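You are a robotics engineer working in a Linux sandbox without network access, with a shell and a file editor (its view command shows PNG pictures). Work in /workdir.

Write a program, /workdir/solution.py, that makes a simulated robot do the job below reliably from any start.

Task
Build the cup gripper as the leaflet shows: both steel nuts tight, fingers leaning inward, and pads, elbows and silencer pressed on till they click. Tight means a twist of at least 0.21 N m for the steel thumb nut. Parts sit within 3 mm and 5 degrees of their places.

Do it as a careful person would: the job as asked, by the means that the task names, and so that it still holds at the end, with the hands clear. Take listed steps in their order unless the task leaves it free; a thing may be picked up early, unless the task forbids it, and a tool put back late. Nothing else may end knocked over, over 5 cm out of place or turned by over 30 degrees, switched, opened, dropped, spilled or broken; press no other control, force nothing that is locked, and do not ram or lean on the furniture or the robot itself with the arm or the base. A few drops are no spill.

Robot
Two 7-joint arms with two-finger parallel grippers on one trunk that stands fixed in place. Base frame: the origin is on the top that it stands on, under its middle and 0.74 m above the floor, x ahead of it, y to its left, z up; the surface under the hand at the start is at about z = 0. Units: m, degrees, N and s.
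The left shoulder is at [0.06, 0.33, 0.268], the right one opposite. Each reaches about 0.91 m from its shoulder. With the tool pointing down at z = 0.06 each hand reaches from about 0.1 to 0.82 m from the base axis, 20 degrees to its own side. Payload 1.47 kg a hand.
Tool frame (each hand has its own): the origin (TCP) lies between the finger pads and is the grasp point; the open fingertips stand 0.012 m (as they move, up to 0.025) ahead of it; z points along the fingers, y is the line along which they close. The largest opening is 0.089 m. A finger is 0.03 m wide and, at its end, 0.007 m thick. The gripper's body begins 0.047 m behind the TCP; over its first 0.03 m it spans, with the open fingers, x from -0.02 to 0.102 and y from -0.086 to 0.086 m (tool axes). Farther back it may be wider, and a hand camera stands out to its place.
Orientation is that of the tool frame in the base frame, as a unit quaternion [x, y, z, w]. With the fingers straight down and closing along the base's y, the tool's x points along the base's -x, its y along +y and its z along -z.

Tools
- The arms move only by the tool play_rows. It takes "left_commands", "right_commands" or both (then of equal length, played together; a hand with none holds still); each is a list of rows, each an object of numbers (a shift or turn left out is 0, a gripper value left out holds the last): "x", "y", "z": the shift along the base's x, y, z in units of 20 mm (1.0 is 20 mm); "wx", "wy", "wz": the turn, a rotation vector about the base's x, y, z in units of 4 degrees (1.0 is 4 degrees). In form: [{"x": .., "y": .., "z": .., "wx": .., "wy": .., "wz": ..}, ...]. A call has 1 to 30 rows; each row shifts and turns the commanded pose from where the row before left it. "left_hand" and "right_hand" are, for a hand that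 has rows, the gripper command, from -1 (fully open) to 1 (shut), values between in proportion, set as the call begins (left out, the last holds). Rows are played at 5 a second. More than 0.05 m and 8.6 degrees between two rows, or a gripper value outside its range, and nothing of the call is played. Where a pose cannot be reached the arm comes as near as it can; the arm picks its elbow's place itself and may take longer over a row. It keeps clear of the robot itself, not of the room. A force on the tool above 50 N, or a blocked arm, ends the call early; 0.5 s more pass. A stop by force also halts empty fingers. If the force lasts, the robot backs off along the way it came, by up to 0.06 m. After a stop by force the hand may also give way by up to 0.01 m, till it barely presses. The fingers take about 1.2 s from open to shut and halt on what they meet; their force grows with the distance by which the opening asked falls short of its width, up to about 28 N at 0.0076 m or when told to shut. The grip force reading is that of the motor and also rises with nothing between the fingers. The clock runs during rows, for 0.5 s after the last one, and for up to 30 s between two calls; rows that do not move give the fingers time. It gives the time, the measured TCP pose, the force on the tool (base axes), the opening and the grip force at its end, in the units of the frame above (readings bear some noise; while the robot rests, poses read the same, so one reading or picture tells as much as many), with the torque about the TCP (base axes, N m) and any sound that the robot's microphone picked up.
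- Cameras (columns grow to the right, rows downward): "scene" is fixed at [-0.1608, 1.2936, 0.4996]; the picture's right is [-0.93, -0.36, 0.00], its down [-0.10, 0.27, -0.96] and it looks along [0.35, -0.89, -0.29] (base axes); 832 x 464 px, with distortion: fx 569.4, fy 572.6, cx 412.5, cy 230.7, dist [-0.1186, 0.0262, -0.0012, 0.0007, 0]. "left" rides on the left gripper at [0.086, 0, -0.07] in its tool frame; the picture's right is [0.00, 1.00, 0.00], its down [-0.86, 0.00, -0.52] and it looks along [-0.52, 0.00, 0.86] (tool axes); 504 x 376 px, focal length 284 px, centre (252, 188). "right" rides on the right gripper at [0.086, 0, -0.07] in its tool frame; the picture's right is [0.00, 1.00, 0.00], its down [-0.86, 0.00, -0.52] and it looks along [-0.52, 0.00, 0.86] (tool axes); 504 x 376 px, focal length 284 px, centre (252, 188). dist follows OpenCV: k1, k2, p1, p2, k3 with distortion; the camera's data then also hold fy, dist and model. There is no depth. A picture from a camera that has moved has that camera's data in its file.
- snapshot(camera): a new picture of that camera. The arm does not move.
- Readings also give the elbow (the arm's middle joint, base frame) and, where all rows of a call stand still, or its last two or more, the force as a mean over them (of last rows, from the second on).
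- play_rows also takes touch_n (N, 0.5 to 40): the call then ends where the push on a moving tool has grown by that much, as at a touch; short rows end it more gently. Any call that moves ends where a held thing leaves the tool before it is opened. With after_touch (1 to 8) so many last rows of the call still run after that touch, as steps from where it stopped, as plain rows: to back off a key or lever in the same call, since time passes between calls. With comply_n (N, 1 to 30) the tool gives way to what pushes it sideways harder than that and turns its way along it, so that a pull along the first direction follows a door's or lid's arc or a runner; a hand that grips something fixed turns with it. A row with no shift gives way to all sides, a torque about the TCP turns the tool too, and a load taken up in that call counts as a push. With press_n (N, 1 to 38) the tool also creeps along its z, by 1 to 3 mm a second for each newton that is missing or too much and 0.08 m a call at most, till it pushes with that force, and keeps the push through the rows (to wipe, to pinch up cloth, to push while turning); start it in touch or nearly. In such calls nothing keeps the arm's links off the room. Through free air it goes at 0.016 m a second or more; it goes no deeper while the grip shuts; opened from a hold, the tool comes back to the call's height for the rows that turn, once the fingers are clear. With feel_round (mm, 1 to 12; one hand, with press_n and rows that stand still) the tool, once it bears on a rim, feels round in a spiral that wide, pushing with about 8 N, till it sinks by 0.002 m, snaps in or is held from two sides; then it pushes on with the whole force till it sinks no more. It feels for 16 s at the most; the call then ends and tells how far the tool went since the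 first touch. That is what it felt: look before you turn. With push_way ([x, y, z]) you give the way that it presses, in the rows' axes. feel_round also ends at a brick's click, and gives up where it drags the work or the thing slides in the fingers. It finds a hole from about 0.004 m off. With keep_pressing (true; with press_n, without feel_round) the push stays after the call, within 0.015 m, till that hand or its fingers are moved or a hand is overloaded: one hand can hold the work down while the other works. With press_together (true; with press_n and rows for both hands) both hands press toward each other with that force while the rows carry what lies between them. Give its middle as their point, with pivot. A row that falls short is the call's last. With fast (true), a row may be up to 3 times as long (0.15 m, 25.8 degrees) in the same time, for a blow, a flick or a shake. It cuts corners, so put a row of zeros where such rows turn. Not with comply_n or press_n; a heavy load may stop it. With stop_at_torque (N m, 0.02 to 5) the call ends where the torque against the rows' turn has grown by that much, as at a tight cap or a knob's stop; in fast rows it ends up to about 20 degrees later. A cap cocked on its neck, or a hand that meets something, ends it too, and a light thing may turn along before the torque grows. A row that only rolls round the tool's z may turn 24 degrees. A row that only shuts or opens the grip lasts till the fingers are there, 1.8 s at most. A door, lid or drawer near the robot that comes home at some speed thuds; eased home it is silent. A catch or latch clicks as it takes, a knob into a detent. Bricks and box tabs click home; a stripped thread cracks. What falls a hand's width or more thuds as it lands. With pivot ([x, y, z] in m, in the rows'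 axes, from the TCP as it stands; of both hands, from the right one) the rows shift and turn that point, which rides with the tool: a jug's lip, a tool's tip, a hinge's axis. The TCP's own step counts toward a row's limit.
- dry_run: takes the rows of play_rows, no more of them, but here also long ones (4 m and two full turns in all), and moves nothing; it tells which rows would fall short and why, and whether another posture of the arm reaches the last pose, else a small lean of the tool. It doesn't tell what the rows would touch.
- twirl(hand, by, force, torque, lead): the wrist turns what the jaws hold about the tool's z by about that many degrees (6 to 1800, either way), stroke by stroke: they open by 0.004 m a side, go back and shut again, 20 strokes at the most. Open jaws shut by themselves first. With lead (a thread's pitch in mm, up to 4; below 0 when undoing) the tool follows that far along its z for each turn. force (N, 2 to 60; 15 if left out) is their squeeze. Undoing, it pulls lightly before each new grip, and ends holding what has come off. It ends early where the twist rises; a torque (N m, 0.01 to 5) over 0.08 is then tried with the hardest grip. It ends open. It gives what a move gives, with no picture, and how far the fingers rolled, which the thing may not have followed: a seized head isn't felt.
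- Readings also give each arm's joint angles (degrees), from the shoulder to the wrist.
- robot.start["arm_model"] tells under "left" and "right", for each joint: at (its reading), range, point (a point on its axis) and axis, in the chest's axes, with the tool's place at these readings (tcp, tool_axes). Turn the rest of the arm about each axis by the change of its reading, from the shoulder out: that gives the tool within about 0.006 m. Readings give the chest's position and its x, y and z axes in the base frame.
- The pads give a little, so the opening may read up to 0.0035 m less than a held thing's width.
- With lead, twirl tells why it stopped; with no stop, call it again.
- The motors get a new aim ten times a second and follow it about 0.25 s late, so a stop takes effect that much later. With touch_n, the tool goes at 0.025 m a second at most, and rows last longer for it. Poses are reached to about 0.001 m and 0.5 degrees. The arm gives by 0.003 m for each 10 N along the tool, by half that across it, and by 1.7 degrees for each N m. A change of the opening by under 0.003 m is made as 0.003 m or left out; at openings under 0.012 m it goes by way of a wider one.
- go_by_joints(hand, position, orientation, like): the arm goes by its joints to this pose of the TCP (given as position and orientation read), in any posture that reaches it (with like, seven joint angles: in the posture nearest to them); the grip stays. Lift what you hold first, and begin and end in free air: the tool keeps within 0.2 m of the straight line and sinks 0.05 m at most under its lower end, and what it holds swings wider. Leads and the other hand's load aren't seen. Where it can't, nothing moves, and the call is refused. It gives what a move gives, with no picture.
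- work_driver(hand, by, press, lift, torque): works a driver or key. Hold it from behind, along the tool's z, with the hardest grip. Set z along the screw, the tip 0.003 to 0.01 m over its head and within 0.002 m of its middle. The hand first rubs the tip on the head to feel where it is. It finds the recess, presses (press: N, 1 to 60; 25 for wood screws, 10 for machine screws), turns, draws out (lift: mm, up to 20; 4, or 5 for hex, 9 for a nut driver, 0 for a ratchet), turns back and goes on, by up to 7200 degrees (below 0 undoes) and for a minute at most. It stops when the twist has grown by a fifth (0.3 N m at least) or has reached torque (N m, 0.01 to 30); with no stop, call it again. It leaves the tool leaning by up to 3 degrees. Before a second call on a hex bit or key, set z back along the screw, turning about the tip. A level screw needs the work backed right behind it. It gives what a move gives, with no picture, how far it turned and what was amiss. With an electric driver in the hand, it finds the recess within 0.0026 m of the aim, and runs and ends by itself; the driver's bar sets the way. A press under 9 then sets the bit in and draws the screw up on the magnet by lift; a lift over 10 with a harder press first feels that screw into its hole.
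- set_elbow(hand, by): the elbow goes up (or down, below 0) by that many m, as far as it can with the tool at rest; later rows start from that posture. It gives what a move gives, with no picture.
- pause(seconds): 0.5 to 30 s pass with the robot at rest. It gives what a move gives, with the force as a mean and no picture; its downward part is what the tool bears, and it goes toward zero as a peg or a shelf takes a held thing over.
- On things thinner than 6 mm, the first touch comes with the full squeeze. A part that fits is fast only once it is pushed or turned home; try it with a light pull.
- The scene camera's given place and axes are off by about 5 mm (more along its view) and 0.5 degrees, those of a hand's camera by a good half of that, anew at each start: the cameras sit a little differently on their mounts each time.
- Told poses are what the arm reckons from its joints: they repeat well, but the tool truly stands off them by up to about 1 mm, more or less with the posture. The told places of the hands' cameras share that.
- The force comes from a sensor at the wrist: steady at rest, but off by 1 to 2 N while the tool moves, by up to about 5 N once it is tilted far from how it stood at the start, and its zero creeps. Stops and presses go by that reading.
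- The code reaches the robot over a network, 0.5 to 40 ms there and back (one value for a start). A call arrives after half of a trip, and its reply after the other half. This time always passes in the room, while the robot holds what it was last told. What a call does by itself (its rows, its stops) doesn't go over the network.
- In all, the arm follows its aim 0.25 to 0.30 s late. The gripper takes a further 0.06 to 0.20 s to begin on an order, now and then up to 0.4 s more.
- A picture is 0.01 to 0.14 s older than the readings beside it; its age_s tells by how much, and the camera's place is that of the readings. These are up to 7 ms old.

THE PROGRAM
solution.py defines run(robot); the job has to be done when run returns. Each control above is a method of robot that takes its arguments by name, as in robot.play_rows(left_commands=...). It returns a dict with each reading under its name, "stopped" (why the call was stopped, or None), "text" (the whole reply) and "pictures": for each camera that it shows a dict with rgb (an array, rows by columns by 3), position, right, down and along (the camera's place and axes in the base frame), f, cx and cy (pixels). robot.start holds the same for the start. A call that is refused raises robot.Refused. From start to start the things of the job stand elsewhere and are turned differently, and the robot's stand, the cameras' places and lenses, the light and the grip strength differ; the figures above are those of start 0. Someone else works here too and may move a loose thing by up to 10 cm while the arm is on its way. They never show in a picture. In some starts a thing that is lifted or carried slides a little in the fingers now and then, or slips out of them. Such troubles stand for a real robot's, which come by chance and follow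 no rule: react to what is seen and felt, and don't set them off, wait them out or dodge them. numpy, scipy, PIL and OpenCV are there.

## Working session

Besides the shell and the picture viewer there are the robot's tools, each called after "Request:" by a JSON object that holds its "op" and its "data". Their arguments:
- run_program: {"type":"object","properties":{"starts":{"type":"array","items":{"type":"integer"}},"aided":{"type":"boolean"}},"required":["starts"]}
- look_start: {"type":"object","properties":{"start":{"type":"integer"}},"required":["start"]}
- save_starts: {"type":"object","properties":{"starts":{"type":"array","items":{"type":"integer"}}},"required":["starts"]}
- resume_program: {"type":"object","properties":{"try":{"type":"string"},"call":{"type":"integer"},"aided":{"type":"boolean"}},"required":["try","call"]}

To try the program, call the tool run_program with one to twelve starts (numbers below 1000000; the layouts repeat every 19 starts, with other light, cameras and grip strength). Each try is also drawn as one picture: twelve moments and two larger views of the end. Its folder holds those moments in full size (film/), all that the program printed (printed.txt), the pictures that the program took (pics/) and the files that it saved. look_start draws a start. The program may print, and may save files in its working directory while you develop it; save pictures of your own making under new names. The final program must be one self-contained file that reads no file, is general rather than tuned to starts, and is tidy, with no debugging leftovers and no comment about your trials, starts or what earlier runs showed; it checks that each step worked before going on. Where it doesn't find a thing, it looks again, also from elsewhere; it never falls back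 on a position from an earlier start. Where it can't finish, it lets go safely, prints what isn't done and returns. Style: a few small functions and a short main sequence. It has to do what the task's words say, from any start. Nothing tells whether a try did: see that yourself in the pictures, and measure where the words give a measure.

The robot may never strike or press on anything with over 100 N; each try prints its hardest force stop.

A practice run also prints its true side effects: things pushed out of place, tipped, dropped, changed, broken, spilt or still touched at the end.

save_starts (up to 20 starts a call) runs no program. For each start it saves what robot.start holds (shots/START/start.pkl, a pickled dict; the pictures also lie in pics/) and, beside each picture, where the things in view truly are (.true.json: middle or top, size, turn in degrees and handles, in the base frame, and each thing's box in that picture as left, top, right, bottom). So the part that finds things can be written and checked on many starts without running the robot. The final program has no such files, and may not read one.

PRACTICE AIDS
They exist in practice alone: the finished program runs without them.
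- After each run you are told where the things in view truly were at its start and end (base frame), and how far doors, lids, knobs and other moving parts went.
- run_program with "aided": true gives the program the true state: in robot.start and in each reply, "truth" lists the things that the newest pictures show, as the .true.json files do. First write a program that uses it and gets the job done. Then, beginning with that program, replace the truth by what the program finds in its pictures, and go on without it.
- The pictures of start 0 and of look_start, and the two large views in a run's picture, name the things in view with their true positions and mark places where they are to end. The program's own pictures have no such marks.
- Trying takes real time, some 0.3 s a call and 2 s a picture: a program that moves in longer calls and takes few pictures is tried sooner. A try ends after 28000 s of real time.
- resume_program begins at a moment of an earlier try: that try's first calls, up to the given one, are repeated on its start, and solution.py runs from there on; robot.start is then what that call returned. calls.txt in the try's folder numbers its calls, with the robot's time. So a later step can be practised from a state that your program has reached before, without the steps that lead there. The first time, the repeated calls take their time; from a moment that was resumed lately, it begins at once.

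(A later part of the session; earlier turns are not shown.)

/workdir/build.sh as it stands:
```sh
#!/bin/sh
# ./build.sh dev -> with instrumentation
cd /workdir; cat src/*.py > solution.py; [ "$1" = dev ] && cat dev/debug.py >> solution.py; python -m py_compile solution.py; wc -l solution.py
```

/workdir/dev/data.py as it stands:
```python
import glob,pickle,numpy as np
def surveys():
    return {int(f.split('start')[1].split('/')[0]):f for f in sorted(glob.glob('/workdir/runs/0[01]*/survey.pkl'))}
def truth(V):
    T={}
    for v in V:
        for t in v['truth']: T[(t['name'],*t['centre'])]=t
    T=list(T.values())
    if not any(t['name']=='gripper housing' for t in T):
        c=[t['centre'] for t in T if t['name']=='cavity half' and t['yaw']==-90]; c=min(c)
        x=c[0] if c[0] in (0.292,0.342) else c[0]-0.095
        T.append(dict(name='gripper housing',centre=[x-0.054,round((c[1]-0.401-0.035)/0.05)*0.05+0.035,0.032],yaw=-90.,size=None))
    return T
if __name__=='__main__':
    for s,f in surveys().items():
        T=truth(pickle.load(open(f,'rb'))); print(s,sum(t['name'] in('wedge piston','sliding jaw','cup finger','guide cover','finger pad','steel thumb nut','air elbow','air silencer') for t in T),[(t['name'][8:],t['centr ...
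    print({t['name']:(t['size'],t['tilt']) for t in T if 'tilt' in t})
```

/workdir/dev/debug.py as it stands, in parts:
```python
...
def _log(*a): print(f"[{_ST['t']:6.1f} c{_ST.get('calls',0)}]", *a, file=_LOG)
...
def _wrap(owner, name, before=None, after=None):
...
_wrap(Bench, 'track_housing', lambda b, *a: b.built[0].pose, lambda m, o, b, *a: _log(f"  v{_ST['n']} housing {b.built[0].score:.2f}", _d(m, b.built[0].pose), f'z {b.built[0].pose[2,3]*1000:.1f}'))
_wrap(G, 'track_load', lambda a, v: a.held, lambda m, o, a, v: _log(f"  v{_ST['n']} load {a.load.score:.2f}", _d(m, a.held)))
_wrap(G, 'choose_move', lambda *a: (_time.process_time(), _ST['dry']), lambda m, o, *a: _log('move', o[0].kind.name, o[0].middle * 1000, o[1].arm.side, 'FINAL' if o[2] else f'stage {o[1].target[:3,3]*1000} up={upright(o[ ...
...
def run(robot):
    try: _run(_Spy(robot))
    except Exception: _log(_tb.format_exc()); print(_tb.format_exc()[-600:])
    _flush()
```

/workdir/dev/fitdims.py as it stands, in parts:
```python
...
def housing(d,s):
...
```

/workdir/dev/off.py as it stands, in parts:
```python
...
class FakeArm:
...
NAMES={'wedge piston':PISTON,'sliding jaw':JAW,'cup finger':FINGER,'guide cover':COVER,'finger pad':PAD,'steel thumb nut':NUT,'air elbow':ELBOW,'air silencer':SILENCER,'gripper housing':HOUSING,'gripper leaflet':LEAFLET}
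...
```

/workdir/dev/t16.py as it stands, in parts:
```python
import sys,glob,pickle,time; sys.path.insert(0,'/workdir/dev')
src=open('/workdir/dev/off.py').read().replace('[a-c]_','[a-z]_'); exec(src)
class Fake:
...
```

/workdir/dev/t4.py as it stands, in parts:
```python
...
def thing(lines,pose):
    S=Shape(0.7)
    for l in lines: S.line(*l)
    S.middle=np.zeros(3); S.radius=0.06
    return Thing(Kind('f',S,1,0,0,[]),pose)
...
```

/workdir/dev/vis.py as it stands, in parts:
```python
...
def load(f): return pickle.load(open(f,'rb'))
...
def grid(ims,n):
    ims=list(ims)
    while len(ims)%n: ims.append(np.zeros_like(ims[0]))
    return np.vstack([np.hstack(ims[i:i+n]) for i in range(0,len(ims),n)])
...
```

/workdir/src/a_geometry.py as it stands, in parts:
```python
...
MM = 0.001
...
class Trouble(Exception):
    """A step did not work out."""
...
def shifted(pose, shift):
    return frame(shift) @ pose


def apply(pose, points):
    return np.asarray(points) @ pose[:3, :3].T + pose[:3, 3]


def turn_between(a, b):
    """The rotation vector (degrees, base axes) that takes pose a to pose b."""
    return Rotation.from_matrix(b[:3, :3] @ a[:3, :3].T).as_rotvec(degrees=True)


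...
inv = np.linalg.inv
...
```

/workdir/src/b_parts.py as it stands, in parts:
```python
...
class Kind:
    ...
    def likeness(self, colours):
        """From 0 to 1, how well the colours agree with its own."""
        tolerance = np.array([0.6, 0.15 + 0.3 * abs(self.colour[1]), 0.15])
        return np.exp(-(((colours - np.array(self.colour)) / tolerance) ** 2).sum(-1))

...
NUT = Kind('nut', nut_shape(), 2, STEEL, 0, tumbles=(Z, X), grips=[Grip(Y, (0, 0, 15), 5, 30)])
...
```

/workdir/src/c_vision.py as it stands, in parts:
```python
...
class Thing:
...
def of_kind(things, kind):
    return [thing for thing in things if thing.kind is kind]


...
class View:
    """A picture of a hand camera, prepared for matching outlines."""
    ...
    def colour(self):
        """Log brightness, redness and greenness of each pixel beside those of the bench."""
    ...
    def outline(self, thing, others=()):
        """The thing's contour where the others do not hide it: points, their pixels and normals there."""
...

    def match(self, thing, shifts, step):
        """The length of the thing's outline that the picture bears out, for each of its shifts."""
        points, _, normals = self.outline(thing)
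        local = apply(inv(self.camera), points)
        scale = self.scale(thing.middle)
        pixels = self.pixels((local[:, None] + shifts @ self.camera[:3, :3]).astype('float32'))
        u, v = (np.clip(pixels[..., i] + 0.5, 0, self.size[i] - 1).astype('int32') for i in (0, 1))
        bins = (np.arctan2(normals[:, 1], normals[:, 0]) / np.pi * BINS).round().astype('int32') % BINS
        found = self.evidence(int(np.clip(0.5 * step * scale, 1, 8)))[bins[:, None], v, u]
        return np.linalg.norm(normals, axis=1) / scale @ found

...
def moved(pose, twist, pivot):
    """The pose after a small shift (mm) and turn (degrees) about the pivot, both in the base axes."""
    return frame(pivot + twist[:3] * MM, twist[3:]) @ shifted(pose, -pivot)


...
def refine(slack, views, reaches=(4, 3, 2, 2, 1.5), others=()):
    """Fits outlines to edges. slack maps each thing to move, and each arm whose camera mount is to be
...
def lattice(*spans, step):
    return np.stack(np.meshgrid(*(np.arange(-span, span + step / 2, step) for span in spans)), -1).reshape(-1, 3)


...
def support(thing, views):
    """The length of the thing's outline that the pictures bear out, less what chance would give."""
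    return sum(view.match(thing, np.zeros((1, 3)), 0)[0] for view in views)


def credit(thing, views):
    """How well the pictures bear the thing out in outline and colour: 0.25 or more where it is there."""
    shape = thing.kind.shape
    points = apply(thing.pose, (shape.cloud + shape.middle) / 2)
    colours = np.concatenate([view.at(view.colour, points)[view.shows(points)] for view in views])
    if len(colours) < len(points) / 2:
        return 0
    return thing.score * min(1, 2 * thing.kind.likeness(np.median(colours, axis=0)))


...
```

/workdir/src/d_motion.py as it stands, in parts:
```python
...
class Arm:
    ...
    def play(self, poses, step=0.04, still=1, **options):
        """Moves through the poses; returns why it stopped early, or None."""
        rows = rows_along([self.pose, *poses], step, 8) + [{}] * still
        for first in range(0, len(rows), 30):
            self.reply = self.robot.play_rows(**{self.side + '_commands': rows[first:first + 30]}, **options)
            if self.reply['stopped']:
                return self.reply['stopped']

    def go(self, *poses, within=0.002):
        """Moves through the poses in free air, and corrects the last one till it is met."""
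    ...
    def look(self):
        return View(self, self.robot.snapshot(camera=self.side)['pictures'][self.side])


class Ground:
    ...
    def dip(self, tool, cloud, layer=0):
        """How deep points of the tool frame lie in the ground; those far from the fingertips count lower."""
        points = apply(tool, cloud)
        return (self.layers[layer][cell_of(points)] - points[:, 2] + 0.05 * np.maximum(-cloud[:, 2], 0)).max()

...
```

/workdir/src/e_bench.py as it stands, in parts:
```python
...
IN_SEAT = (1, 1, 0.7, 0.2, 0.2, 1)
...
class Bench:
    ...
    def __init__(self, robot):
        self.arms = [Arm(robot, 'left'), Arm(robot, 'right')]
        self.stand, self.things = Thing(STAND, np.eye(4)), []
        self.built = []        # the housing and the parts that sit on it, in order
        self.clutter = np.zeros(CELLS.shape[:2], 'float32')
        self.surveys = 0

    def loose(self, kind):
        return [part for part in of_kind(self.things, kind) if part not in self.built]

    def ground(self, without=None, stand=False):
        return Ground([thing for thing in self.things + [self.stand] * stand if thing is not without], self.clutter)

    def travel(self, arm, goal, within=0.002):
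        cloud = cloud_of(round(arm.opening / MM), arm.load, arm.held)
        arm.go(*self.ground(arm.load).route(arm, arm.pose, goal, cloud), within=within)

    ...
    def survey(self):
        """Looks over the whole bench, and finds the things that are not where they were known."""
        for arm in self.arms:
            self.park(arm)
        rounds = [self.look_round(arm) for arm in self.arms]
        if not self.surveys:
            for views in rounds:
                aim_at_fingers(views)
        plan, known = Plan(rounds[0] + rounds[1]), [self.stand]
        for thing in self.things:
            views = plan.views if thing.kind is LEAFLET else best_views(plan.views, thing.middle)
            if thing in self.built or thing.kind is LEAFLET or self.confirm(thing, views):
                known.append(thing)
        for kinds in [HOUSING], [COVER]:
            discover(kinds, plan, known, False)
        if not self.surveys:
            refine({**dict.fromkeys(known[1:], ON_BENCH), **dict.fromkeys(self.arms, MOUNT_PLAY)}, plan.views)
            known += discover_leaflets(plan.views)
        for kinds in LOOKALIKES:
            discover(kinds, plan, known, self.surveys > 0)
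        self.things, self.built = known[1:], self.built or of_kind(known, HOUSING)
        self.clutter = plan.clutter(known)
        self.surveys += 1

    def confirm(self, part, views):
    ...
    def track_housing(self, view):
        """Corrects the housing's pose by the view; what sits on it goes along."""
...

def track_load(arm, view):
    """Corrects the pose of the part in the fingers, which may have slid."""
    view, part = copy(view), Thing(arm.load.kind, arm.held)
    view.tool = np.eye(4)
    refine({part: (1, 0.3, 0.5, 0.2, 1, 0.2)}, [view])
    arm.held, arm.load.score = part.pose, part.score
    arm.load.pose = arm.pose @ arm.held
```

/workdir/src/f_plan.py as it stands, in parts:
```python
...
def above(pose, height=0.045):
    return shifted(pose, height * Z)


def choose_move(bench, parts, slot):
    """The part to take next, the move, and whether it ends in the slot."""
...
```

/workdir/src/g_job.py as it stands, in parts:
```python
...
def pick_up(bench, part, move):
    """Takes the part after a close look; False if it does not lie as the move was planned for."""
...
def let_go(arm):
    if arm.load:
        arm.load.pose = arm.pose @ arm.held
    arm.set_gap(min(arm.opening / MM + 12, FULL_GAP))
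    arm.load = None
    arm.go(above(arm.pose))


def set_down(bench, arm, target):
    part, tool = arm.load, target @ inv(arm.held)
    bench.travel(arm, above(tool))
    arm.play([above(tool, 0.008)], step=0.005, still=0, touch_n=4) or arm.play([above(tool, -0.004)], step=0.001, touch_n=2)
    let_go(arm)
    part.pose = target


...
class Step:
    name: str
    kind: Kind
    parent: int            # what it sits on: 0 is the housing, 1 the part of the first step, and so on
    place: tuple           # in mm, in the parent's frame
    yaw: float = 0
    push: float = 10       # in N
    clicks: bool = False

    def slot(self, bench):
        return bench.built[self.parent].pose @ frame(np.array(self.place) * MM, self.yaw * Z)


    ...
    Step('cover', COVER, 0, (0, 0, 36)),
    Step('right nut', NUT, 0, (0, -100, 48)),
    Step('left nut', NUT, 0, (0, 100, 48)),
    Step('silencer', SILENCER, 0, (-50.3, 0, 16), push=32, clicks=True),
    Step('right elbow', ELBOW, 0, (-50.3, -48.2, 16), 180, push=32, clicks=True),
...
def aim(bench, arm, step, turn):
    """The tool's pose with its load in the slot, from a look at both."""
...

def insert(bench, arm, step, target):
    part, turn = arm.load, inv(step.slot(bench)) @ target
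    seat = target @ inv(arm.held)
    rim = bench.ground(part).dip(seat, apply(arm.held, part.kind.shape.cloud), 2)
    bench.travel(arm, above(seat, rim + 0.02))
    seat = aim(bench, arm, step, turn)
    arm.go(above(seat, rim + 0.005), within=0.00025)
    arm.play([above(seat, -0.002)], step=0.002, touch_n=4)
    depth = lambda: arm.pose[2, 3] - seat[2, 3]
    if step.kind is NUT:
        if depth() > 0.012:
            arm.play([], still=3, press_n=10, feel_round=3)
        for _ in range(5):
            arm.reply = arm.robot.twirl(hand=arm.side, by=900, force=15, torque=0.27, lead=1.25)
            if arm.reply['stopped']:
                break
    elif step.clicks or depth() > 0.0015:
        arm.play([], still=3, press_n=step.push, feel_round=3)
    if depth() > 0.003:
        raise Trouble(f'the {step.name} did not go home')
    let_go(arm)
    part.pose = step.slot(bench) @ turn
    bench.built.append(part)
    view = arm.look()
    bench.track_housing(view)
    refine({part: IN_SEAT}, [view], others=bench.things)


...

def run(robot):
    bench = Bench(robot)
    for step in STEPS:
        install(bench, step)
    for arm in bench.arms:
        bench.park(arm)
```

```bash
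cd /workdir && cut -c1-420 runs/013_start22/log.txt
```

```text
[   0.0 c0] ===== piston
[  99.2 c49] survey hous(238,35 0.59) cove(384,21 0.69) leaf(564,-130 0.76) pist(273,234 0.36) pad(164,-117 0.36) pad(156,-40 0.37) elbo(163,226 0.41) elbo(155,113 0.45) nut(398,-173 0.37) jaw(262,-278 0.48) jaw(152,-221 0.49) sile(388,258 0.50) fing(272,-174 0.41) nut(168,-342 0.52) fing(411,-276 0.33)
[  99.2 c51] move piston [273.2 234.1  23.6] right FINAL w12 pitch 0 skew 0 cost 0.1 pick [603.1  69.3  58.    5.2  -0.    0. ] place [414.9  61.7  63.1  -1.6  -0.   -0.2] 0s 2 dry
[ 138.3 c56]   v19 confirm piston True 0.36 [ 0.5 -0.9 -0. ] [-0.  0.  0.]
[ 141.2 c57]     play_rows {'touch_n': 5} pos [274.4 233.3  62.4] F [-0.1, -0.1, 0.0] open 0.0259 | 
[ 145.5 c61]   picked True opening 12.0
[ 149.1 c63]   v20 load 0.26 [ 0.5 -0.1 -0. ] [ 0.   0.5 -0. ]
[ 149.1 c63]   v20 housing 0.61 [0.  0.5 1. ] [-0.  0.  0.] z 0.1
[ 149.1 c63]   seat [257.1  36.   64.4] parent 0.61
[ 156.8 c69]     play_rows {'touch_n': 4} pos [257.2  36.4  82.1] F [-0.1, -0.1, -1.5] open 0.012 | stopped in row 11 (right hand): the force on the tool changed by as much as was asked; the commanded pose now lies on the row's line, as far along as the tool got
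[ 160.1 c70]     play_rows {'press_n': 10, 'feel_round': 3} pos [257.1  35.   64.2] F [-0.4, -0.8, 0.8] open 0.012 | the right tool went since the first touch: [-0.0004, -0.0017, -0.0175] / stopped in row 3 (right hand): it sank and bears again, or is held from two sides; the commanded pose is now the measured one
[ 163.4 c74]   v21 housing 0.60 [-0.1 -0.1  0. ] [ 0. -0.  0.] z 0.1
[ 163.4 c74]   done piston 0.36 [-0.  -0.2  0.1]
[ 163.4 c74] ===== right jaw
[ 173.4 c78] move jaw [ 262.5 -278.2   20.1] left FINAL w22 pitch 0 skew 0 cost 0.8 pick [638.2 -71.3  39.8 133.5  -0.    0. ] place [391.4 -59.8  64.1 -30.1  -0.   -0.2] 0s 2 dry
[ 186.8 c83]   v22 confirm jaw False 0.52 [-0.3  0.3 -0.2] [0. 0. 0.]
[ 186.8 c83] TROUBLE in pick_up the jaw is not where it was
[ 199.5 c91] move jaw [ 152.3 -221.2   20.3] right stage [ 384. -386.    0.] up=True w30 pitch -35 skew 0 cost 0.4 pick [148.5  51.3  43.9   0.8 -27.6  21.5] place [334.6  -9.6  43.8   9.6  -0.   35. ] 1s 6 dry
[ 210.7 c96]   v23 confirm jaw True 0.42 [0.2 0.7 0.3] [-0.   0.1  0.5]
[ 213.6 c97]     play_rows {'touch_n': 5} pos [ 153.1 -213.3   48.4] F [1.2, -0.7, -0.4] open 0.044 | 
[ 221.9 c105]   picked True opening 30.1
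[ 230.1 c107]     play_rows {'touch_n': 4} pos [ 390.  -385.6   51.9] F [1.1, -1.6, -3.7] open 0.0301 | 
[ 232.8 c108]     play_rows {'touch_n': 2} pos [ 388.3 -385.6   44. ] F [1.1, -1.6, -3.5] open 0.0301 | stopped in row 11 (right hand): the force on the tool changed by as much as was asked; the commanded pose now lies on the row's line, as far along as the tool got
[ 236.2 c113] move jaw [ 384.  -390.    20.2] right FINAL w22 pitch 0 skew 0 cost 0.0 pick [328.8  -9.8  40.  -80.2   0.   -0. ] place [377.1  58.5  64.1  31.6  -0.   -0.2] 0s 2 dry
[ 244.6 c117]   v24 confirm jaw True 0.41 [-1.   0.4  0.1] [ 0.   0.1 -0.7]
[ 247.6 c118]     play_rows {'touch_n': 5} pos [ 382.5 -385.9   43.6] F [0.0, -0.2, 0.0] open 0.0355 | 
[ 255.8 c126]   picked True opening 22.1
[ 262.0 c128]   v25 load 0.37 [-0.1 -0.1  0. ] [ 0.   0.1 -0. ]
[ 262.0 c128]   v25 housing 0.56 [-0.2 -0.6  0.3] [ 0.   0.1 -0. ] z 0.4
[ 262.0 c128]   seat [256.9  -8.5  64.7] parent 0.56
[ 269.6 c134]     play_rows {'touch_n': 4} pos [257.   -7.9  66.8] F [0.3, -0.2, -2.5] open 0.0221 | stopped in row 10 (right hand): the force on the tool changed by as much as was asked; the commanded pose now lies on the row's line, as far along as the tool got
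[ 286.8 c135]     play_rows {'press_n': 10, 'feel_round': 3} pos [256.1  -8.3  66.1] F [9.5, -3.8, 7.4] open 0.0221 | the right tool went since the first touch: [-0.0012, -0.0015, -0.0004]
[ 291.5 c140]   v26 housing 0.58 [ 0.3 -0.8 -0.2] [ 0.  0. -1.] z 0.3
[ 291.5 c140]   done right jaw 0.41 [0.6 0.2 0.7]
[ 291.5 c140] ===== left jaw
[ 382.4 c186] survey hous(238,35 0.58) cove(384,21 0.68) leaf(564,-130 0.76) pad(164,-117 0.39) pad(157,-40 0.34) elbo(163,226 0.43) elbo(155,112 0.41) nut(397,-174 0.35) sile(389,258 0.41) fing(272,-173 0.42) nut(168,-342 0.44) fing(412,-276 0.41) jaw(262,-278 0.47)
[ 382.4 c188] move jaw [ 262.  -277.9   20.3] left FINAL w22 pitch 0 skew 0 cost 0.4 pick [637.8 -71.4  40.  -46.4   0.   -0. ] place [320.1 -51.8  64.2 -39.1   0.   -0. ] 0s 2 dry
[ 406.4 c193]   v45 confirm jaw True 0.49 [0.3 0.1 0.1] [-0.  -0.  -0.1]
[ 409.3 c194]     play_rows {'touch_n': 5} pos [ 264.4 -275.    44.4] F [0.2, 0.1, 0.5] open 0.0365 | 
[ 413.6 c198]   picked True opening 22.1
[ 418.7 c200]   v46 load 0.21 [-0.3  0.1  0.2] [-0.  -0.3  0. ]
[ 418.7 c200]   v46 housing 0.51 [-0.1 -0.1 -0.1] [-0.1 -0.1 -0.1] z 0.1
[ 418.7 c200]   seat [257.7  78.2  64.4] parent 0.51
[ 425.8 c206]     play_rows {'touch_n': 4} pos [257.9  78.6  69.6] F [-0.3, 0.2, -2.2] open 0.0221 | stopped in row 8 (left hand): the force on the tool changed by as much as was asked; the commanded pose now lies on the row's line, as far along as the tool got
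[ 443.0 c207]     play_rows {'press_n': 10, 'feel_round': 3} pos [252.6  78.9  69.1] F [-2.1, -3.0, 5.9] open 0.0221 | the left tool went since the first touch: [-0.0054, 0.0003, -0.0003]
[ 443.0 c207] TROUBLE in insert the left jaw did not go home
[ 443.0 c207] TROUBLE in install the left jaw did not go home
[ 443.0 c207] Traceback (most recent call last):
  File "solution.py", line 1317, in run
    try: _run(_Spy(robot))
         ~~~~^^^^^^^^^^^^^
  File "solution.py", line 1249, in run
    install(bench, step)
    ~~~~~~~^^^^^^^^^^^^^
  File "solution.py", line 1299, in g
    try: out = f(*a, **k)
               ~^^^^^^^^^
  File "solution.py", line 1237, in install
    return insert(bench, move.arm, step, move.target)
  File "solution.py", line 1299, in g
    try: out = f(*a, **k)
               ~^^^^^^^^^
  File "solution.py", line 1218, in insert
    raise Trouble(f'the {step.name} did not go home')
<run_path>.Trouble: the left jaw did not go home
```

```bash
cd /workdir && cat > dev/mont.py <<'EOF'
import sys,cv2,numpy as np,glob
sys.path.insert(0,'/workdir/dev'); from vis import grid
d=glob.glob(f'/workdir/runs/{sys.argv[1]}*')[0]; ims=[]
crop=len(sys.argv)>2 and sys.argv[2]=='c'
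for n in sys.argv[2+crop:]:
    a=cv2.imread(f'{d}/v{int(n):03d}.jpg')
    a=a[150:650,254:754].copy() if crop else cv2.resize(a,(756,564),interpolation=cv2.INTER_AREA)
    cv2.putText(a,n,(5,20),0,0.7,(255,0,0),2); ims.append(a)
cv2.imwrite('/workdir/m1.png',grid(ims,3 if crop else 2))
EOF
python dev/mont.py 013 c 19 20 22 25 45 46
```

```text
(no output)
```

View /workdir/m1.png

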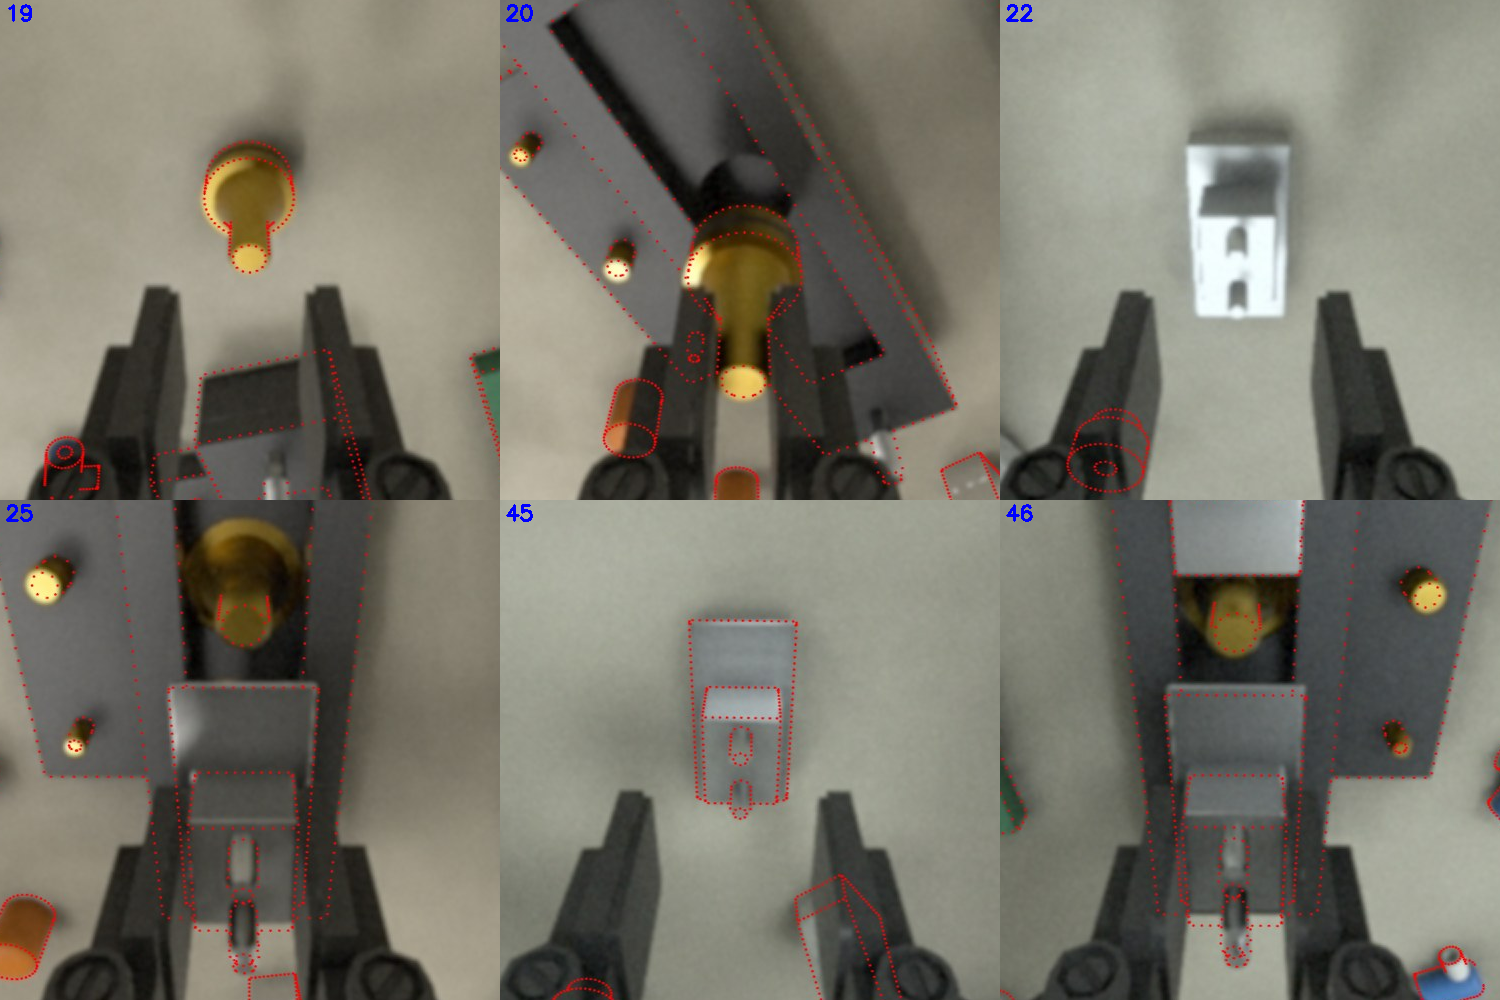

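```bash
cd /workdir && cat > dev/off2.py <<'EOF'
import sys,glob,pickle,time; sys.path.insert(0,'/workdir/dev')
exec(open('/workdir/dev/off.py').read().replace('[a-c]_','[a-z]_'))
K={k.name:k for k in NAMES.values()}
def shot(run,n):
    d=load(glob.glob(f'/workdir/runs/{run}*')[0]+f'/v{n:03d}.pkl'); a=FakeArm(d['side']); a.mount=d['mount']; a.pose=d['tool']; a.opening=d['opening']
    things=[Thing(K[k],p,s) for k,p,s in d['things']]; a.held=d['held']; a.load=None
    if d['load']: a.load=min(of_kind(things,K[d['load']]),key=lambda t:np.linalg.norm(t.pose[:3,3]-a.pose[:3,3]))
    return View(a,d['pic']),things,d
EOF
cat > dev/t17.py <<'EOF'
from off2 import *
for n in (20,25,46):
    v,things,d=shot('013',n); a=v.arm; kind=a.load.kind
    t=min(d['truth'],key=lambda t:np.linalg.norm(np.array(t['centre'])-a.pose[:3,3])); print(n,{k:t[k] for k in t if k not in('box',)})
    print('  truth middle in tool',apply(inv(a.pose),t['centre'])*1000,'expected',apply(a.held,kind.shape.middle)*1000)
    v.tool=np.eye(4); shifts=lattice(0.006,0,0.008,step=0.5*MM)+0.004*Z; R=[]
    for p in range(-10,11,2):
        pose=moved(a.held,np.array([0,0,0,0,p,0.]),0.017*Z); m=v.match(Thing(kind,pose),shifts,MM); th=Thing(kind,shifted(pose,shifts[m.argmax()]))
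        refine({th:(3,0.3,3,0.2,3,0.2)},[v],(3,2,2,1.5,1.5))
        print('  ',p,shifts[m.argmax()]*1000,round(m.max()*1000),'->',(th.middle-apply(a.held,kind.shape.middle))*1000,turn_between(a.held,th.pose),f'{th.score:.2f} {support(th,[v])*1000:.0f}')
EOF
python dev/t17.py
```

```text
20 {'name': 'wedge piston', 'centre': [0.257, 0.036, 0.078], 'size': [0.03, 0.03, 0.048], 'yaw': 41.0, 'tilt': 1, 'foot_top_z': [0.054, 0.102]}
  truth middle in tool [ 0.56  0.02 34.3 ] expected [-0.23 -0.   34.83]
   -10 [6.  0.  2.5] 37 -> [ 2.13 -0.08  2.68] [ 0.01 -9.03  0.  ] 0.41 38
   -8 [ 1.   0.  -1.5] 40 -> [-1.97  0.07 -1.39] [-0.04 -6.93 -0.  ] 0.48 38
   -6 [-0.5  0.  -0.5] 40 -> [-2.83  0.07 -0.32] [-0.04 -6.18 -0.  ] 0.47 38
   -4 [ 2.   0.  -2.5] 40 -> [ 0.84 -0.06 -2.8 ] [ 0.   -4.23  0.  ] 0.44 38
   -2 [ 3.5  0.  -4. ] 45 -> [ 3.64 -0.17 -4.41] [ 0.02 -1.61  0.  ] 0.44 43
   0 [ 2.5  0.  -2. ] 47 -> [ 2.92 -0.17 -3.31] [ 0.02 -0.7   0.  ] 0.38 44
   2 [-1.  0.  1.] 47 -> [-0.21 -0.11  1.06] [ 0.02  1.85 -0.  ] 0.34 47
   4 [-2.5  0.   2.5] 46 -> [-1.43 -0.07  2.8 ] [ 0.01  3.03 -0.  ] 0.32 41
   6 [-4.5  0.   4.5] 40 -> [-2.93 -0.06  3.75] [-0.01  6.96  0.  ] 0.38 36
   8 [-4.  0.  2.] 40 -> [-2.71 -0.07  3.38] [-0.    7.03  0.  ] 0.39 36
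   10 [-6.   0.   3.5] 36 -> [-3.79 -0.02  4.72] [-0.    8.84  0.  ] 0.41 37
25 {'name': 'sliding jaw', 'centre': [0.257, -0.005, 0.073], 'size': [0.063, 0.03, 0.041], 'yaw': -90.0, 'tilt': 1, 'foot_top_z': [0.053, 0.094]}
  truth middle in tool [ 3.13 -0.02 22.7 ] expected [ 3.69  0.   19.99]
   -10 [ 2.  0. -4.] 75 -> [ 0.73 -0.07 -2.92] [ 0.04 -9.19 -0.03] 0.46 68
   -8 [ 1.5  0.  -3. ] 79 -> [ 0.61 -0.07 -2.63] [ 0.04 -8.58 -0.03] 0.45 69
   -6 [-1.5  0.   3.5] 84 -> [-0.62  0.07  3.1 ] [-0.07 -4.02  0.08] 0.36 85
   -4 [0.5 0.  1. ] 88 -> [ 0.19 -0.    1.86] [-0.07 -2.04  0.06] 0.46 88
   -2 [0.  0.  1.5] 95 -> [ 0.36 -0.02  1.71] [-0.04 -1.2   0.04] 0.43 93
   0 [0.5 0.  1.5] 100 -> [ 1.03 -0.09  0.81] [ 0.03  1.15 -0.03] 0.48 98
   2 [0. 0. 2.] 99 -> [ 1.24 -0.1   0.52] [ 0.02  1.79 -0.03] 0.50 94
   4 [0.5 0.  2. ] 92 -> [ 1.25 -0.1   0.96] [ 0.02  3.18 -0.03] 0.47 94
   6 [0.5 0.  3. ] 86 -> [ 1.18 -0.11  1.96] [ 0.01  5.75 -0.01] 0.48 84
   8 [0.  0.  4.5] 84 -> [ 1.17 -0.09  2.57] [ 0.01  7.39 -0.01] 0.46 80
   10 [0. 0. 5.] 82 -> [ 1.28 -0.08  3.19] [ 0.01  9.44 -0.01] 0.42 79
46 {'name': 'sliding jaw', 'centre': [0.258, 0.074, 0.07], 'size': [0.063, 0.03, 0.041], 'yaw': 89.0, 'tilt': 1, 'foot_top_z': [0.049, 0.092]}
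  truth middle in tool [ 4.34 -0.57 25.17] expected [ 4.03  0.   19.88]
   -10 [1.5 0.  3. ] 75 -> [-0.33  0.17  4.77] [-0.04 -8.57  0.06] 0.38 72
   -8 [0. 0. 4.] 82 -> [0.21 0.1  3.92] [-0.03 -5.25  0.04] 0.39 80
   -6 [1.  0.  1.5] 82 -> [1.79 0.05 0.83] [ 0.04 -4.96 -0.03] 0.43 84
   -4 [-0.5  0.   4. ] 99 -> [1.09 0.04 2.67] [ 0.04 -2.08 -0.02] 0.46 102
   -2 [-1.  0.  5.] 105 -> [1.21 0.04 2.5 ] [ 0.04 -1.48 -0.03] 0.47 101
   0 [0.5 0.  4. ] 104 -> [1.28 0.03 2.79] [ 0.03  0.55 -0.02] 0.44 95
   2 [0. 0. 5.] 98 -> [1.3  0.03 3.23] [ 0.02  2.46 -0.01] 0.49 84
   4 [0.  0.  5.5] 87 -> [1.25 0.02 4.06] [ 0.02  4.63 -0.01] 0.46 82
   6 [-0.5  0.   7. ] 88 -> [1.25 0.03 4.76] [ 0.02  6.57 -0.01] 0.43 79
   8 [0.  0.  7.5] 86 -> [1.26 0.03 5.72] [0.01 9.03 0.  ] 0.41 78
   10 [0.5 0.  7.5] 82 -> [1.35 0.02 5.8 ] [ 0.01  9.64 -0.  ] 0.41 80
```

```bash
cd /workdir
python - <<'EOF'
s=open('src/c_vision.py').read()
s=s.replace('''    return thing.score * min(1, 2 * thing.kind.likeness(np.median(colours, axis=0)))''','''    colour = np.median(colours, axis=0)
    colour[0] = min(colour[0], thing.kind.colour[0])     # glare may make it any brighter
    return thing.score * min(1, 2 * thing.kind.likeness(colour))''')
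s=s.replace('''    def match(self, thing, shifts, step):
        """The length of the thing's outline that the picture bears out, for each of its shifts."""
        points, _, normals = self.outline(thing)''','''    def match(self, thing, shifts, step, others=()):
        """The length of the thing's outline that the picture bears out, for each of its shifts."""
        points, _, normals = self.outline(thing, others)''')
open('src/c_vision.py','w').write(s)

s=open('src/e_bench.py').read()
a=s.index('\n\ndef track_load(')
s=s[:a]+'''
    def track_load(self, arm, view):
        """Corrects the pose of the part in the fingers, which may have slid down."""
        part, slides = arm.load, np.outer(np.arange(-12, 4, 0.5) * MM, Z)
        part.pose = arm.pose @ arm.held
        part.pose = shifted(part.pose, slides[view.match(part, slides, MM, self.things).argmax()])
        refine({part: (0.1, 0.1, 1, 0.1, 0.1, 0.1)}, [view], (3, 2, 1.5), self.things)
        arm.held = inv(arm.pose) @ part.pose
'''
s=s.replace("        self.surveys = 0\n","        self.surveys, self.stale = 0, True\n").replace("        self.surveys += 1\n","        self.surveys, self.stale = self.surveys + 1, False\n")
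open('src/e_bench.py','w').write(s)

s=open('src/g_job.py').read()
s=s.replace("    track_load(arm, view)\n","    bench.track_load(arm, view)\n")
a=s.index('def insert('); b=s.index('def run(')
s=s[:a]+'''def standoff(bench, arm, step):
    """How far the part in the fingers is above its seat."""
    bench.track_load(arm, arm.look())
    return arm.load.pose[2, 3] - step.slot(bench)[2, 3]


def insert(bench, arm, step, target):
    part, turn = arm.load, inv(step.slot(bench)) @ target
    seat = target @ inv(arm.held)
    rim = bench.ground(part).dip(seat, apply(arm.held, part.kind.shape.cloud), 2)
    for _ in range(3):
        bench.travel(arm, above(seat, rim + 0.02))
        seat = aim(bench, arm, step, turn)
        arm.go(above(seat, rim + 0.005), within=0.00025)
        arm.play([above(seat, -0.003)], step=0.002, touch_n=4)
        if standoff(bench, arm, step) > step.loose:
            arm.play([], still=3, press_n=10, feel_round=3)
        if standoff(bench, arm, step) < step.loose:
            break
        arm.go(above(arm.pose, rim + 0.02))
    else:
        raise Trouble(f'the {step.name} does not go on')
    if step.kind is NUT:
        for _ in range(5):
            arm.reply = arm.robot.twirl(hand=arm.side, by=900, force=15, torque=0.27, lead=1.25)
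            if arm.reply['stopped']:
                break
    elif step.push:
        arm.play([], still=10, press_n=step.push)
        standoff(bench, arm, step)
    let_go(arm)
    part.pose = step.slot(bench) @ turn
    bench.built.append(part)
    view = arm.look()
    bench.track_housing(view)
    refine({part: IN_SEAT}, [view], others=bench.things)


def recover(bench, origin):
    """Empties the hands after a trouble: a part still held goes back to where it was taken from."""
    for arm in bench.arms:
        if arm.load and arm.opening < 0.005:
            bench.things.remove(arm.load)
            arm.load = None
        elif arm.load:
            set_down(bench, arm, origin)
        else:
            let_go(arm)
    bench.stale = True


def install(bench, step):
    origin = None
    for _ in range(8):
        try:
            if bench.stale or not bench.built or not bench.loose(step.kind):
                bench.survey()
                continue
            part, move, final = choose_move(bench, bench.loose(step.kind), step.slot(bench))
            if not pick_up(bench, part, move):
                continue
            origin = part.pose
            if final:
                return insert(bench, move.arm, step, move.target)
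            set_down(bench, move.arm, move.target)
        except Trouble as trouble:
            print(f'{step.name}: {trouble}')
            recover(bench, origin)
    raise Trouble(f'the {step.name} is not in place')


'''+s[b:]
s=s.replace('''    push: float = 10       # in N
    clicks: bool = False
''','''    loose: float = 0.004   # how far above its seat it may rest once it is on
    push: float = 0        # the force that makes it click home, in N
''').replace("push=32, clicks=True","loose=0.007, push=32").replace("(0, -100, 48))","(0, -100, 48), loose=0.012)").replace("(0, 100, 48))","(0, 100, 48), loose=0.012)")
open('src/g_job.py','w').write(s)
s=open('dev/debug.py').read()
s=s.replace("""_wrap(G, 'track_load', lambda a, v: a.held, lambda m, o, a, v:""","""_wrap(G, 'standoff', after=lambda m, o, *a: _log(f'  standoff {o*1000:.1f}'))
_wrap(Bench, 'track_load', lambda b, a, v: a.held, lambda m, o, b, a, v:""")
s=s.replace("print(_tb.format_exc()[-600:])","print(_tb.format_exc()[-150:])")
open('dev/debug.py','w').write(s)
EOF
./build.sh dev; head -5 runs/013_start22/calls.txt | cut -c1-200; wc -l runs/013_start22/calls.txt
```

```text
1345 solution.py
1 6.6 s play_rows
2 12.2 s play_rows
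3 18.8 s play_rows
4 20.4 s play_rows
5 21.4 s play_rows
207 runs/013_start22/calls.txt
```

Request:
{"op": "run_program", "data": {"starts": [22,34], "aided": true}}

```text
start 22: the program ran to its end; ended at 361 s after 185 calls; force stops 0; side effects: none; picture: runs/014_start22/film.png
truly, at the start (base frame, m): wedge piston middle [0.274, 0.233, 0.024], turned 55.0 degrees; sliding jaw middle [0.152, -0.221, 0.021], turned 142.0 degrees; cup finger middle [0.272, -0.173, 0.038], turned -81.0 degrees; sliding jaw middle [0.263, -0.278, 0.021], turned 62.0 degrees; cup finger middle [0.411, -0.276, 0.038], turned -118.0 degrees; guide cover middle [0.384, 0.021, 0.006], turned 97.0 degrees; finger pad middle [0.164, -0.117, 0.013], turned -85.0 degrees; finger pad middle [0.157, -0.04, 0.013], turned -145.0 degrees; steel thumb nut middle [0.398, -0.173, 0.011], turned 113.0 degrees; air elbow middle [0.163, 0.226, 0.007], turned -72.0 degrees; steel thumb nut middle [0.168, -0.342, 0.011], turned -105.0 degrees; air elbow middle [0.155, 0.113, 0.007], turned -35.0 degrees; air silencer middle [0.39, 0.258, 0.01], turned 51.0 degrees; gripper leaflet middle [0.563, -0.131, 0.133], turned -88.0 degrees; gripper housing middle [0.238, 0.035, 0.032], turned -90.0 degrees; cavity half middle [0.292, 0.437, 0.044], turned -90.0 degrees
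truly, at the end (base frame, m): wedge piston middle [0.257, 0.035, 0.03], turned 41.0 degrees; sliding jaw middle [0.152, -0.221, 0.021], turned 142.0 degrees; cup finger middle [0.272, -0.173, 0.038], turned -81.0 degrees; sliding jaw middle [0.257, -0.005, 0.045], turned -90.0 degrees; cup finger middle [0.411, -0.276, 0.038], turned -118.0 degrees; guide cover middle [0.384, 0.021, 0.006], turned 97.0 degrees; finger pad middle [0.164, -0.117, 0.013], turned -85.0 degrees; finger pad middle [0.157, -0.04, 0.013], turned -145.0 degrees; steel thumb nut middle [0.398, -0.173, 0.011], turned 113.0 degrees; steel thumb nut middle [0.168, -0.342, 0.011], turned -105.0 degrees; air silencer middle [0.39, 0.258, 0.01], turned 51.0 degrees; gripper housing middle [0.238, 0.035, 0.032], turned -90.0 degrees; gripper leaflet middle [0.563, -0.131, 0.133], turned -88.0 degrees
left jaw: the jaw is not where it was
left jaw: the jaw is not where it was
"solution.py", line 813, in go
    raise Trouble(f'the {self.side} arm fell short of its aim')
<run_path>.Trouble: the left arm fell short of its aim

start 34: the program ran to its end; ended at 717 s after 365 calls; force stops 0; side effects: none; picture: runs/014_start34/film.png
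truly, at the start (base frame, m): wedge piston middle [0.374, 0.3, 0.024], turned 42.0 degrees; sliding jaw middle [0.349, -0.366, 0.021], turned 55.0 degrees; cup finger middle [0.488, -0.229, 0.038], turned -3.0 degrees; sliding jaw middle [0.17, -0.161, 0.021], turned -57.0 degrees; cup finger middle [0.556, -0.288, 0.038], turned -135.0 degrees; guide cover middle [0.441, 0.01, 0.006], turned -85.0 degrees; finger pad middle [0.359, -0.303, 0.013], turned 168.0 degrees; finger pad middle [0.413, -0.187, 0.013], turned -40.0 degrees; steel thumb nut middle [0.027, -0.132, 0.011], turned -93.0 degrees; air elbow middle [0.28, 0.225, 0.007], turned 7.0 degrees; steel thumb nut middle [0.193, -0.251, 0.011], turned 84.0 degrees; air elbow middle [0.371, 0.017, 0.007], turned -106.0 degrees; air silencer middle [0.362, 0.197, 0.01], turned -2.0 degrees; gripper leaflet middle [0.608, 0.066, 0.133], turned -85.0 degrees; cavity half middle [0.342, 0.437, 0.044], turned -90.0 degrees; cavity half middle [0.437, 0.437, 0.044], turned -90.0 degrees
truly, at the end (base frame, m): wedge piston middle [0.302, 0.037, 0.03], turned 12.0 degrees; sliding jaw middle [0.349, -0.366, 0.021], turned 56.0 degrees; cup finger middle [0.488, -0.229, 0.038], turned -3.0 degrees; sliding jaw middle [0.301, -0.001, 0.045], turned -90.0 degrees; cup finger middle [0.556, -0.288, 0.038], turned -135.0 degrees; guide cover middle [0.441, 0.01, 0.006], turned -85.0 degrees; finger pad middle [0.359, -0.303, 0.013], turned 168.0 degrees; finger pad middle [0.413, -0.187, 0.013], turned -40.0 degrees; steel thumb nut middle [0.027, -0.132, 0.011], turned -93.0 degrees; air elbow middle [0.28, 0.225, 0.007], turned 7.0 degrees; steel thumb nut middle [0.193, -0.251, 0.011], turned 84.0 degrees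; air elbow middle [0.371, 0.017, 0.007], turned -106.0 degrees; air silencer middle [0.362, 0.197, 0.01], turned -2.0 degrees; core pin middle [0.407, 0.675, 0.072], turned -90.0 degrees; guide bush middle [0.407, 0.625, 0.05], turned -90.0 degrees; cavity half middle [0.342, 0.512, 0.044], turned 90.0 degrees
right jaw: the housing is not where it was
right jaw: the housing is not where it was
right jaw: the housing is not where it was
right jaw: the housing is not where it was
^
  File "solution.py", line 1268, in install
    raise Trouble(f'the {step.name} is not in place')
<run_path>.Trouble: the right jaw is not in place
```

```bash
cd /workdir && cat > dev/lg.sh <<'EOF'
#!/bin/sh
# compact log
sed -e 's/; the commanded pose[^|]*$//' -e 's/stopped in row [0-9]* ([a-z]* hand): //' -e 's/the force on the tool changed by as much as was asked/TOUCH/' -e 's/play_rows //' -e 's/the [a-z]* tool went since the first touch:/went/' -e 's/  */ /g' /workdir/runs/$1*start$2/log.txt | grep -v "touch_n': 5}.*| $" | cut -c1-${3:-330}
EOF
chmod +x dev/lg.sh; dev/lg.sh 014 34
```

```text
[ 0.0 c0] ===== piston
[ 101.9 c48] survey hous(288,35 0.70) cove(441,10 0.86) leaf(608,66 0.92) pist(373,300 0.56) pad(413,-186 0.55) pad(359,-302 0.57) elbo(371,18 0.56) elbo(280,225 0.62) jaw(170,-161 0.55) nut(193,-250 0.52) jaw(348,-365 0.53) sile(362,197 0.54) nut(26,-132 0.56) fing(488,-228 0.55) fing(556,-288 0.53)
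[ 101.9 c50] move piston [373.4 300.2 24. ] left FINAL w12 pitch 0 skew 0 cost 0.0 pick [314.8 -5.4 58.4 -10.1 0. 0. ] place [384.4 -50. 64.6 5.1 0. -0.2] 0s 2 dry
[ 137.1 c54] v19 confirm piston True 0.38 [ 0.3 -0.2 0.2] [-0. -0. -0.]
[ 145.1 c60] picked True opening 11.9
[ 149.8 c62] v20 load 0.29 [ 0. 0. -0.3] [0. 0. 0.]
[ 149.8 c62] v20 housing 0.61 [-0.1 -0.7 0.1] [ 0.1 0.1 -0.1] z 0.8
[ 149.8 c62] seat [307.4 34.1 64.5] parent 0.61
[ 157.6 c68] {'touch_n': 4} pos [307.2 33.4 82. ] F [-0.2, 1.0, 0.2] open 0.0119 | TOUCH
[ 157.6 c69] v21 load 0.57 [ 0. -0. -0.3] [0. 0. 0.]
[ 157.6 c69] standoff 17.8
[ 161.2 c70] {'press_n': 10, 'feel_round': 3} pos [307.1 34.4 64.5] F [-0.2, 0.6, 0.5] open 0.0119 | went [-0.0004, 0.0009, -0.0171] / it sank and bears again, or is held from two sides
[ 161.2 c71] v22 load 0.69 [ 0. -0. -0.3] [-0. -0. 0.]
[ 161.2 c71] standoff 0.5
[ 164.5 c75] v23 housing 0.60 [0.3 0.3 0. ] [ 0. -0.1 0. ] z 0.8
[ 164.5 c75] done piston 0.43 [-0.1 0.3 0.1]
[ 164.5 c75] ===== right jaw
[ 164.5 c77] move jaw [ 170.2 -161.2 20.2] left FINAL w22 pitch 0 skew 0 cost 0.0 pick [507.1 -77.2 39.9 20.6 0. 0. ] place [419.7 -53.9 64.6 -36.1 0.2 -0.2] 0s 2 dry
[ 170.8 c81] v24 confirm jaw True 0.53 [0.1 0.1 0.1] [ 0. -0. 0.3]
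[ 178.9 c87] picked True opening 22.0
[ 182.3 c89] v25 load 0.50 [ 0. 0. -0.9] [ 0. 0. -0.]
[ 182.3 c89] v25 housing 0.66 [-0.1 -0.1 -0. ] [-0.1 0.1 0. ] z 0.8
[ 182.3 c89] seat [307.2 -9.2 63.7] parent 0.66
[ 188.9 c95] {'touch_n': 4} pos [307.4 -9.8 75. ] F [-0.2, 0.3, -2.3] open 0.022 | TOUCH
[ 188.9 c96] v26 load 0.55 [0. 0. 0.] [ 0. 0. -0.]
[ 188.9 c96] standoff 11.3
[ 205.9 c97] {'press_n': 10, 'feel_round': 3} pos [301.5 -4.5 63.6] F [-0.6, 0.4, -1.0] open 0.022 | went [-0.0058, 0.0052, 0.0] / it sank and bears again, or is held from two sides
[ 205.9 c98] v27 load 0.51 [ 0. 0. -0.2] [ 0. -0. -0.]
[ 205.9 c98] standoff 0.1
[ 209.4 c102] TROUBLE in track_housing the housing is not where it was
[ 209.4 c102] TROUBLE in insert the housing is not where it was
[ 305.1 c154] survey hous(289,35 0.13) cove(440,10 0.90) leaf(608,66 0.92) pad(413,-187 0.55) pad(359,-303 0.58) elbo(371,17 0.52) elbo(280,225 0.54) nut(193,-251 0.50) jaw(348,-366 0.59) sile(362,197 0.50) nut(26,-132 0.52) fing(488,-228 0.52) fing(556,-288 0.52)
[ 305.1 c156] move jaw [ 348.4 -365.7 20.6] right FINAL w22 pitch 0 skew 0 cost 3.3 pick [ 292.5 -6.4 40.3 -118.4 0. -0. ] place [405.3 52.3 65.3 38. 0.2 -0. ] 0s 2 dry
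[ 318.6 c160] v47 confirm jaw True 0.50 [ 0.1 -0.1 0.2] [ 0. -0. 0.1]
[ 325.7 c165] picked True opening 22.0
[ 335.9 c168] v48 load 0.46 [ 0. -0. -0.1] [ 0. -0. -0.]
[ 335.9 c168] TROUBLE in track_housing the housing is not where it was
[ 335.9 c168] TROUBLE in aim the housing is not where it was
[ 335.9 c168] TROUBLE in insert the housing is not where it was
[ 351.4 c174] {'touch_n': 4} pos [ 350.1 -362.8 48.9] F [-0.1, -0.2, -2.7] open 0.022 | 
[ 354.2 c175] {'touch_n': 2} pos [ 350.3 -362.3 41. ] F [-0.1, -0.1, -2.8] open 0.022 | TOUCH
[ 441.4 c223] survey hous(289,37 0.09) cove(441,10 0.90) leaf(608,66 0.92) pad(413,-187 0.56) pad(359,-303 0.61) elbo(371,17 0.49) elbo(280,225 0.53) nut(193,-251 0.52) jaw(348,-366 0.58) sile(362,197 0.47) nut(26,-132 0.58) fing(487,-228 0.52) fing(555,-288 0.55)
[ 441.4 c225] move jaw [ 348.1 -365.7 21. ] right FINAL w22 pitch 0 skew 0 cost 3.3 pick [ 292.2 -6.4 40.7 -118.4 0. -0. ] place [407.4 52.5 63.9 37.5 0.1 -0. ] 0s 2 dry
[ 454.9 c229] v67 confirm jaw True 0.52 [ 0.2 -0.3 -0.1] [-0. 0. 0.2]
[ 462.1 c234] picked True opening 22.0
[ 472.2 c237] v68 load 0.48 [-0. -0. -0.1] [-0. 0. 0.]
[ 472.2 c237] TROUBLE in track_housing the housing is not where it was
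[ 472.2 c237] TROUBLE in aim the housing is not where it was
[ 472.2 c237] TROUBLE in insert the housing is not where it was
[ 487.7 c243] {'touch_n': 4} pos [ 350.2 -362.5 48.6] F [-0.1, 0.0, -2.6] open 0.022 | 
[ 490.3 c244] {'touch_n': 2} pos [ 350.5 -362.5 40.7] F [-0.2, -0.6, -3.0] open 0.022 | TOUCH
[ 577.1 c292] survey hous(289,39 0.14) cove(441,10 0.88) leaf(608,66 0.92) pad(413,-187 0.55) pad(359,-303 0.59) elbo(371,18 0.52) elbo(280,225 0.60) nut(193,-251 0.47) jaw(348,-365 0.55) sile(362,197 0.51) nut(27,-132 0.55) fing(488,-229 0.52) fing(556,-288 0.54)
[ 577.1 c294] move jaw [ 348.1 -365.4 20.7] right FINAL w22 pitch 0 skew 0 cost 3.3 pick [ 292.2 -6.3 40.4 -118.3 0. -0. ] place [409.3 52.5 64.2 38.2 0. -0. ] 0s 2 dry
[ 590.3 c298] v87 confirm jaw True 0.48 [ 0.1 -0.3 0.2] [-0. -0. 0.3]
[ 601.4 c307] picked True opening 22.0
[ 611.5 c310] v88 load 0.46 [-0. -0. -0.9] [-0. 0. 0.]
[ 611.5 c310] TROUBLE in track_housing the housing is not where it was
[ 611.5 c310] TROUBLE in aim the housing is not where it was
[ 611.5 c310] TROUBLE in insert the housing is not where it was
[ 627.0 c316] {'touch_n': 4} pos [ 351.6 -362.5 48.4] F [-0.2, -0.8, -2.8] open 0.022 | 
[ 629.5 c317] {'touch_n': 2} pos [ 350.3 -362.5 41.2] F [-0.1, -1.1, -3.0] open 0.022 | TOUCH
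[ 717.4 c365] survey hous(290,38 0.12) cove(441,10 0.91) leaf(608,66 0.92) pad(413,-187 0.55) pad(359,-303 0.58) elbo(371,17 0.52) elbo(279,225 0.52) nut(193,-251 0.51) jaw(348,-365 0.59) sile(362,197 0.48) nut(27,-132 0.54) fing(488,-228 0.51) fing(555,-288 0.53)
[ 717.4 c365] TROUBLE in install the right jaw is not in place
[ 717.4 c365] Traceback (most recent call last):
 File "solution.py", line 1343, in run
 try: _run(_Spy(robot))
 ~~~~^^^^^^^^^^^^^
 File "solution.py", line 1274, in run
 install(bench, step)
 ~~~~~~~^^^^^^^^^^^^^
 File "solution.py", line 1324, in g
 try: out = f(*a, **k)
 ~^^^^^^^^^
 File "solution.py", line 1268, in install
 raise Trouble(f'the {step.name} is not in place')
<run_path>.Trouble: the right jaw is not in place
```

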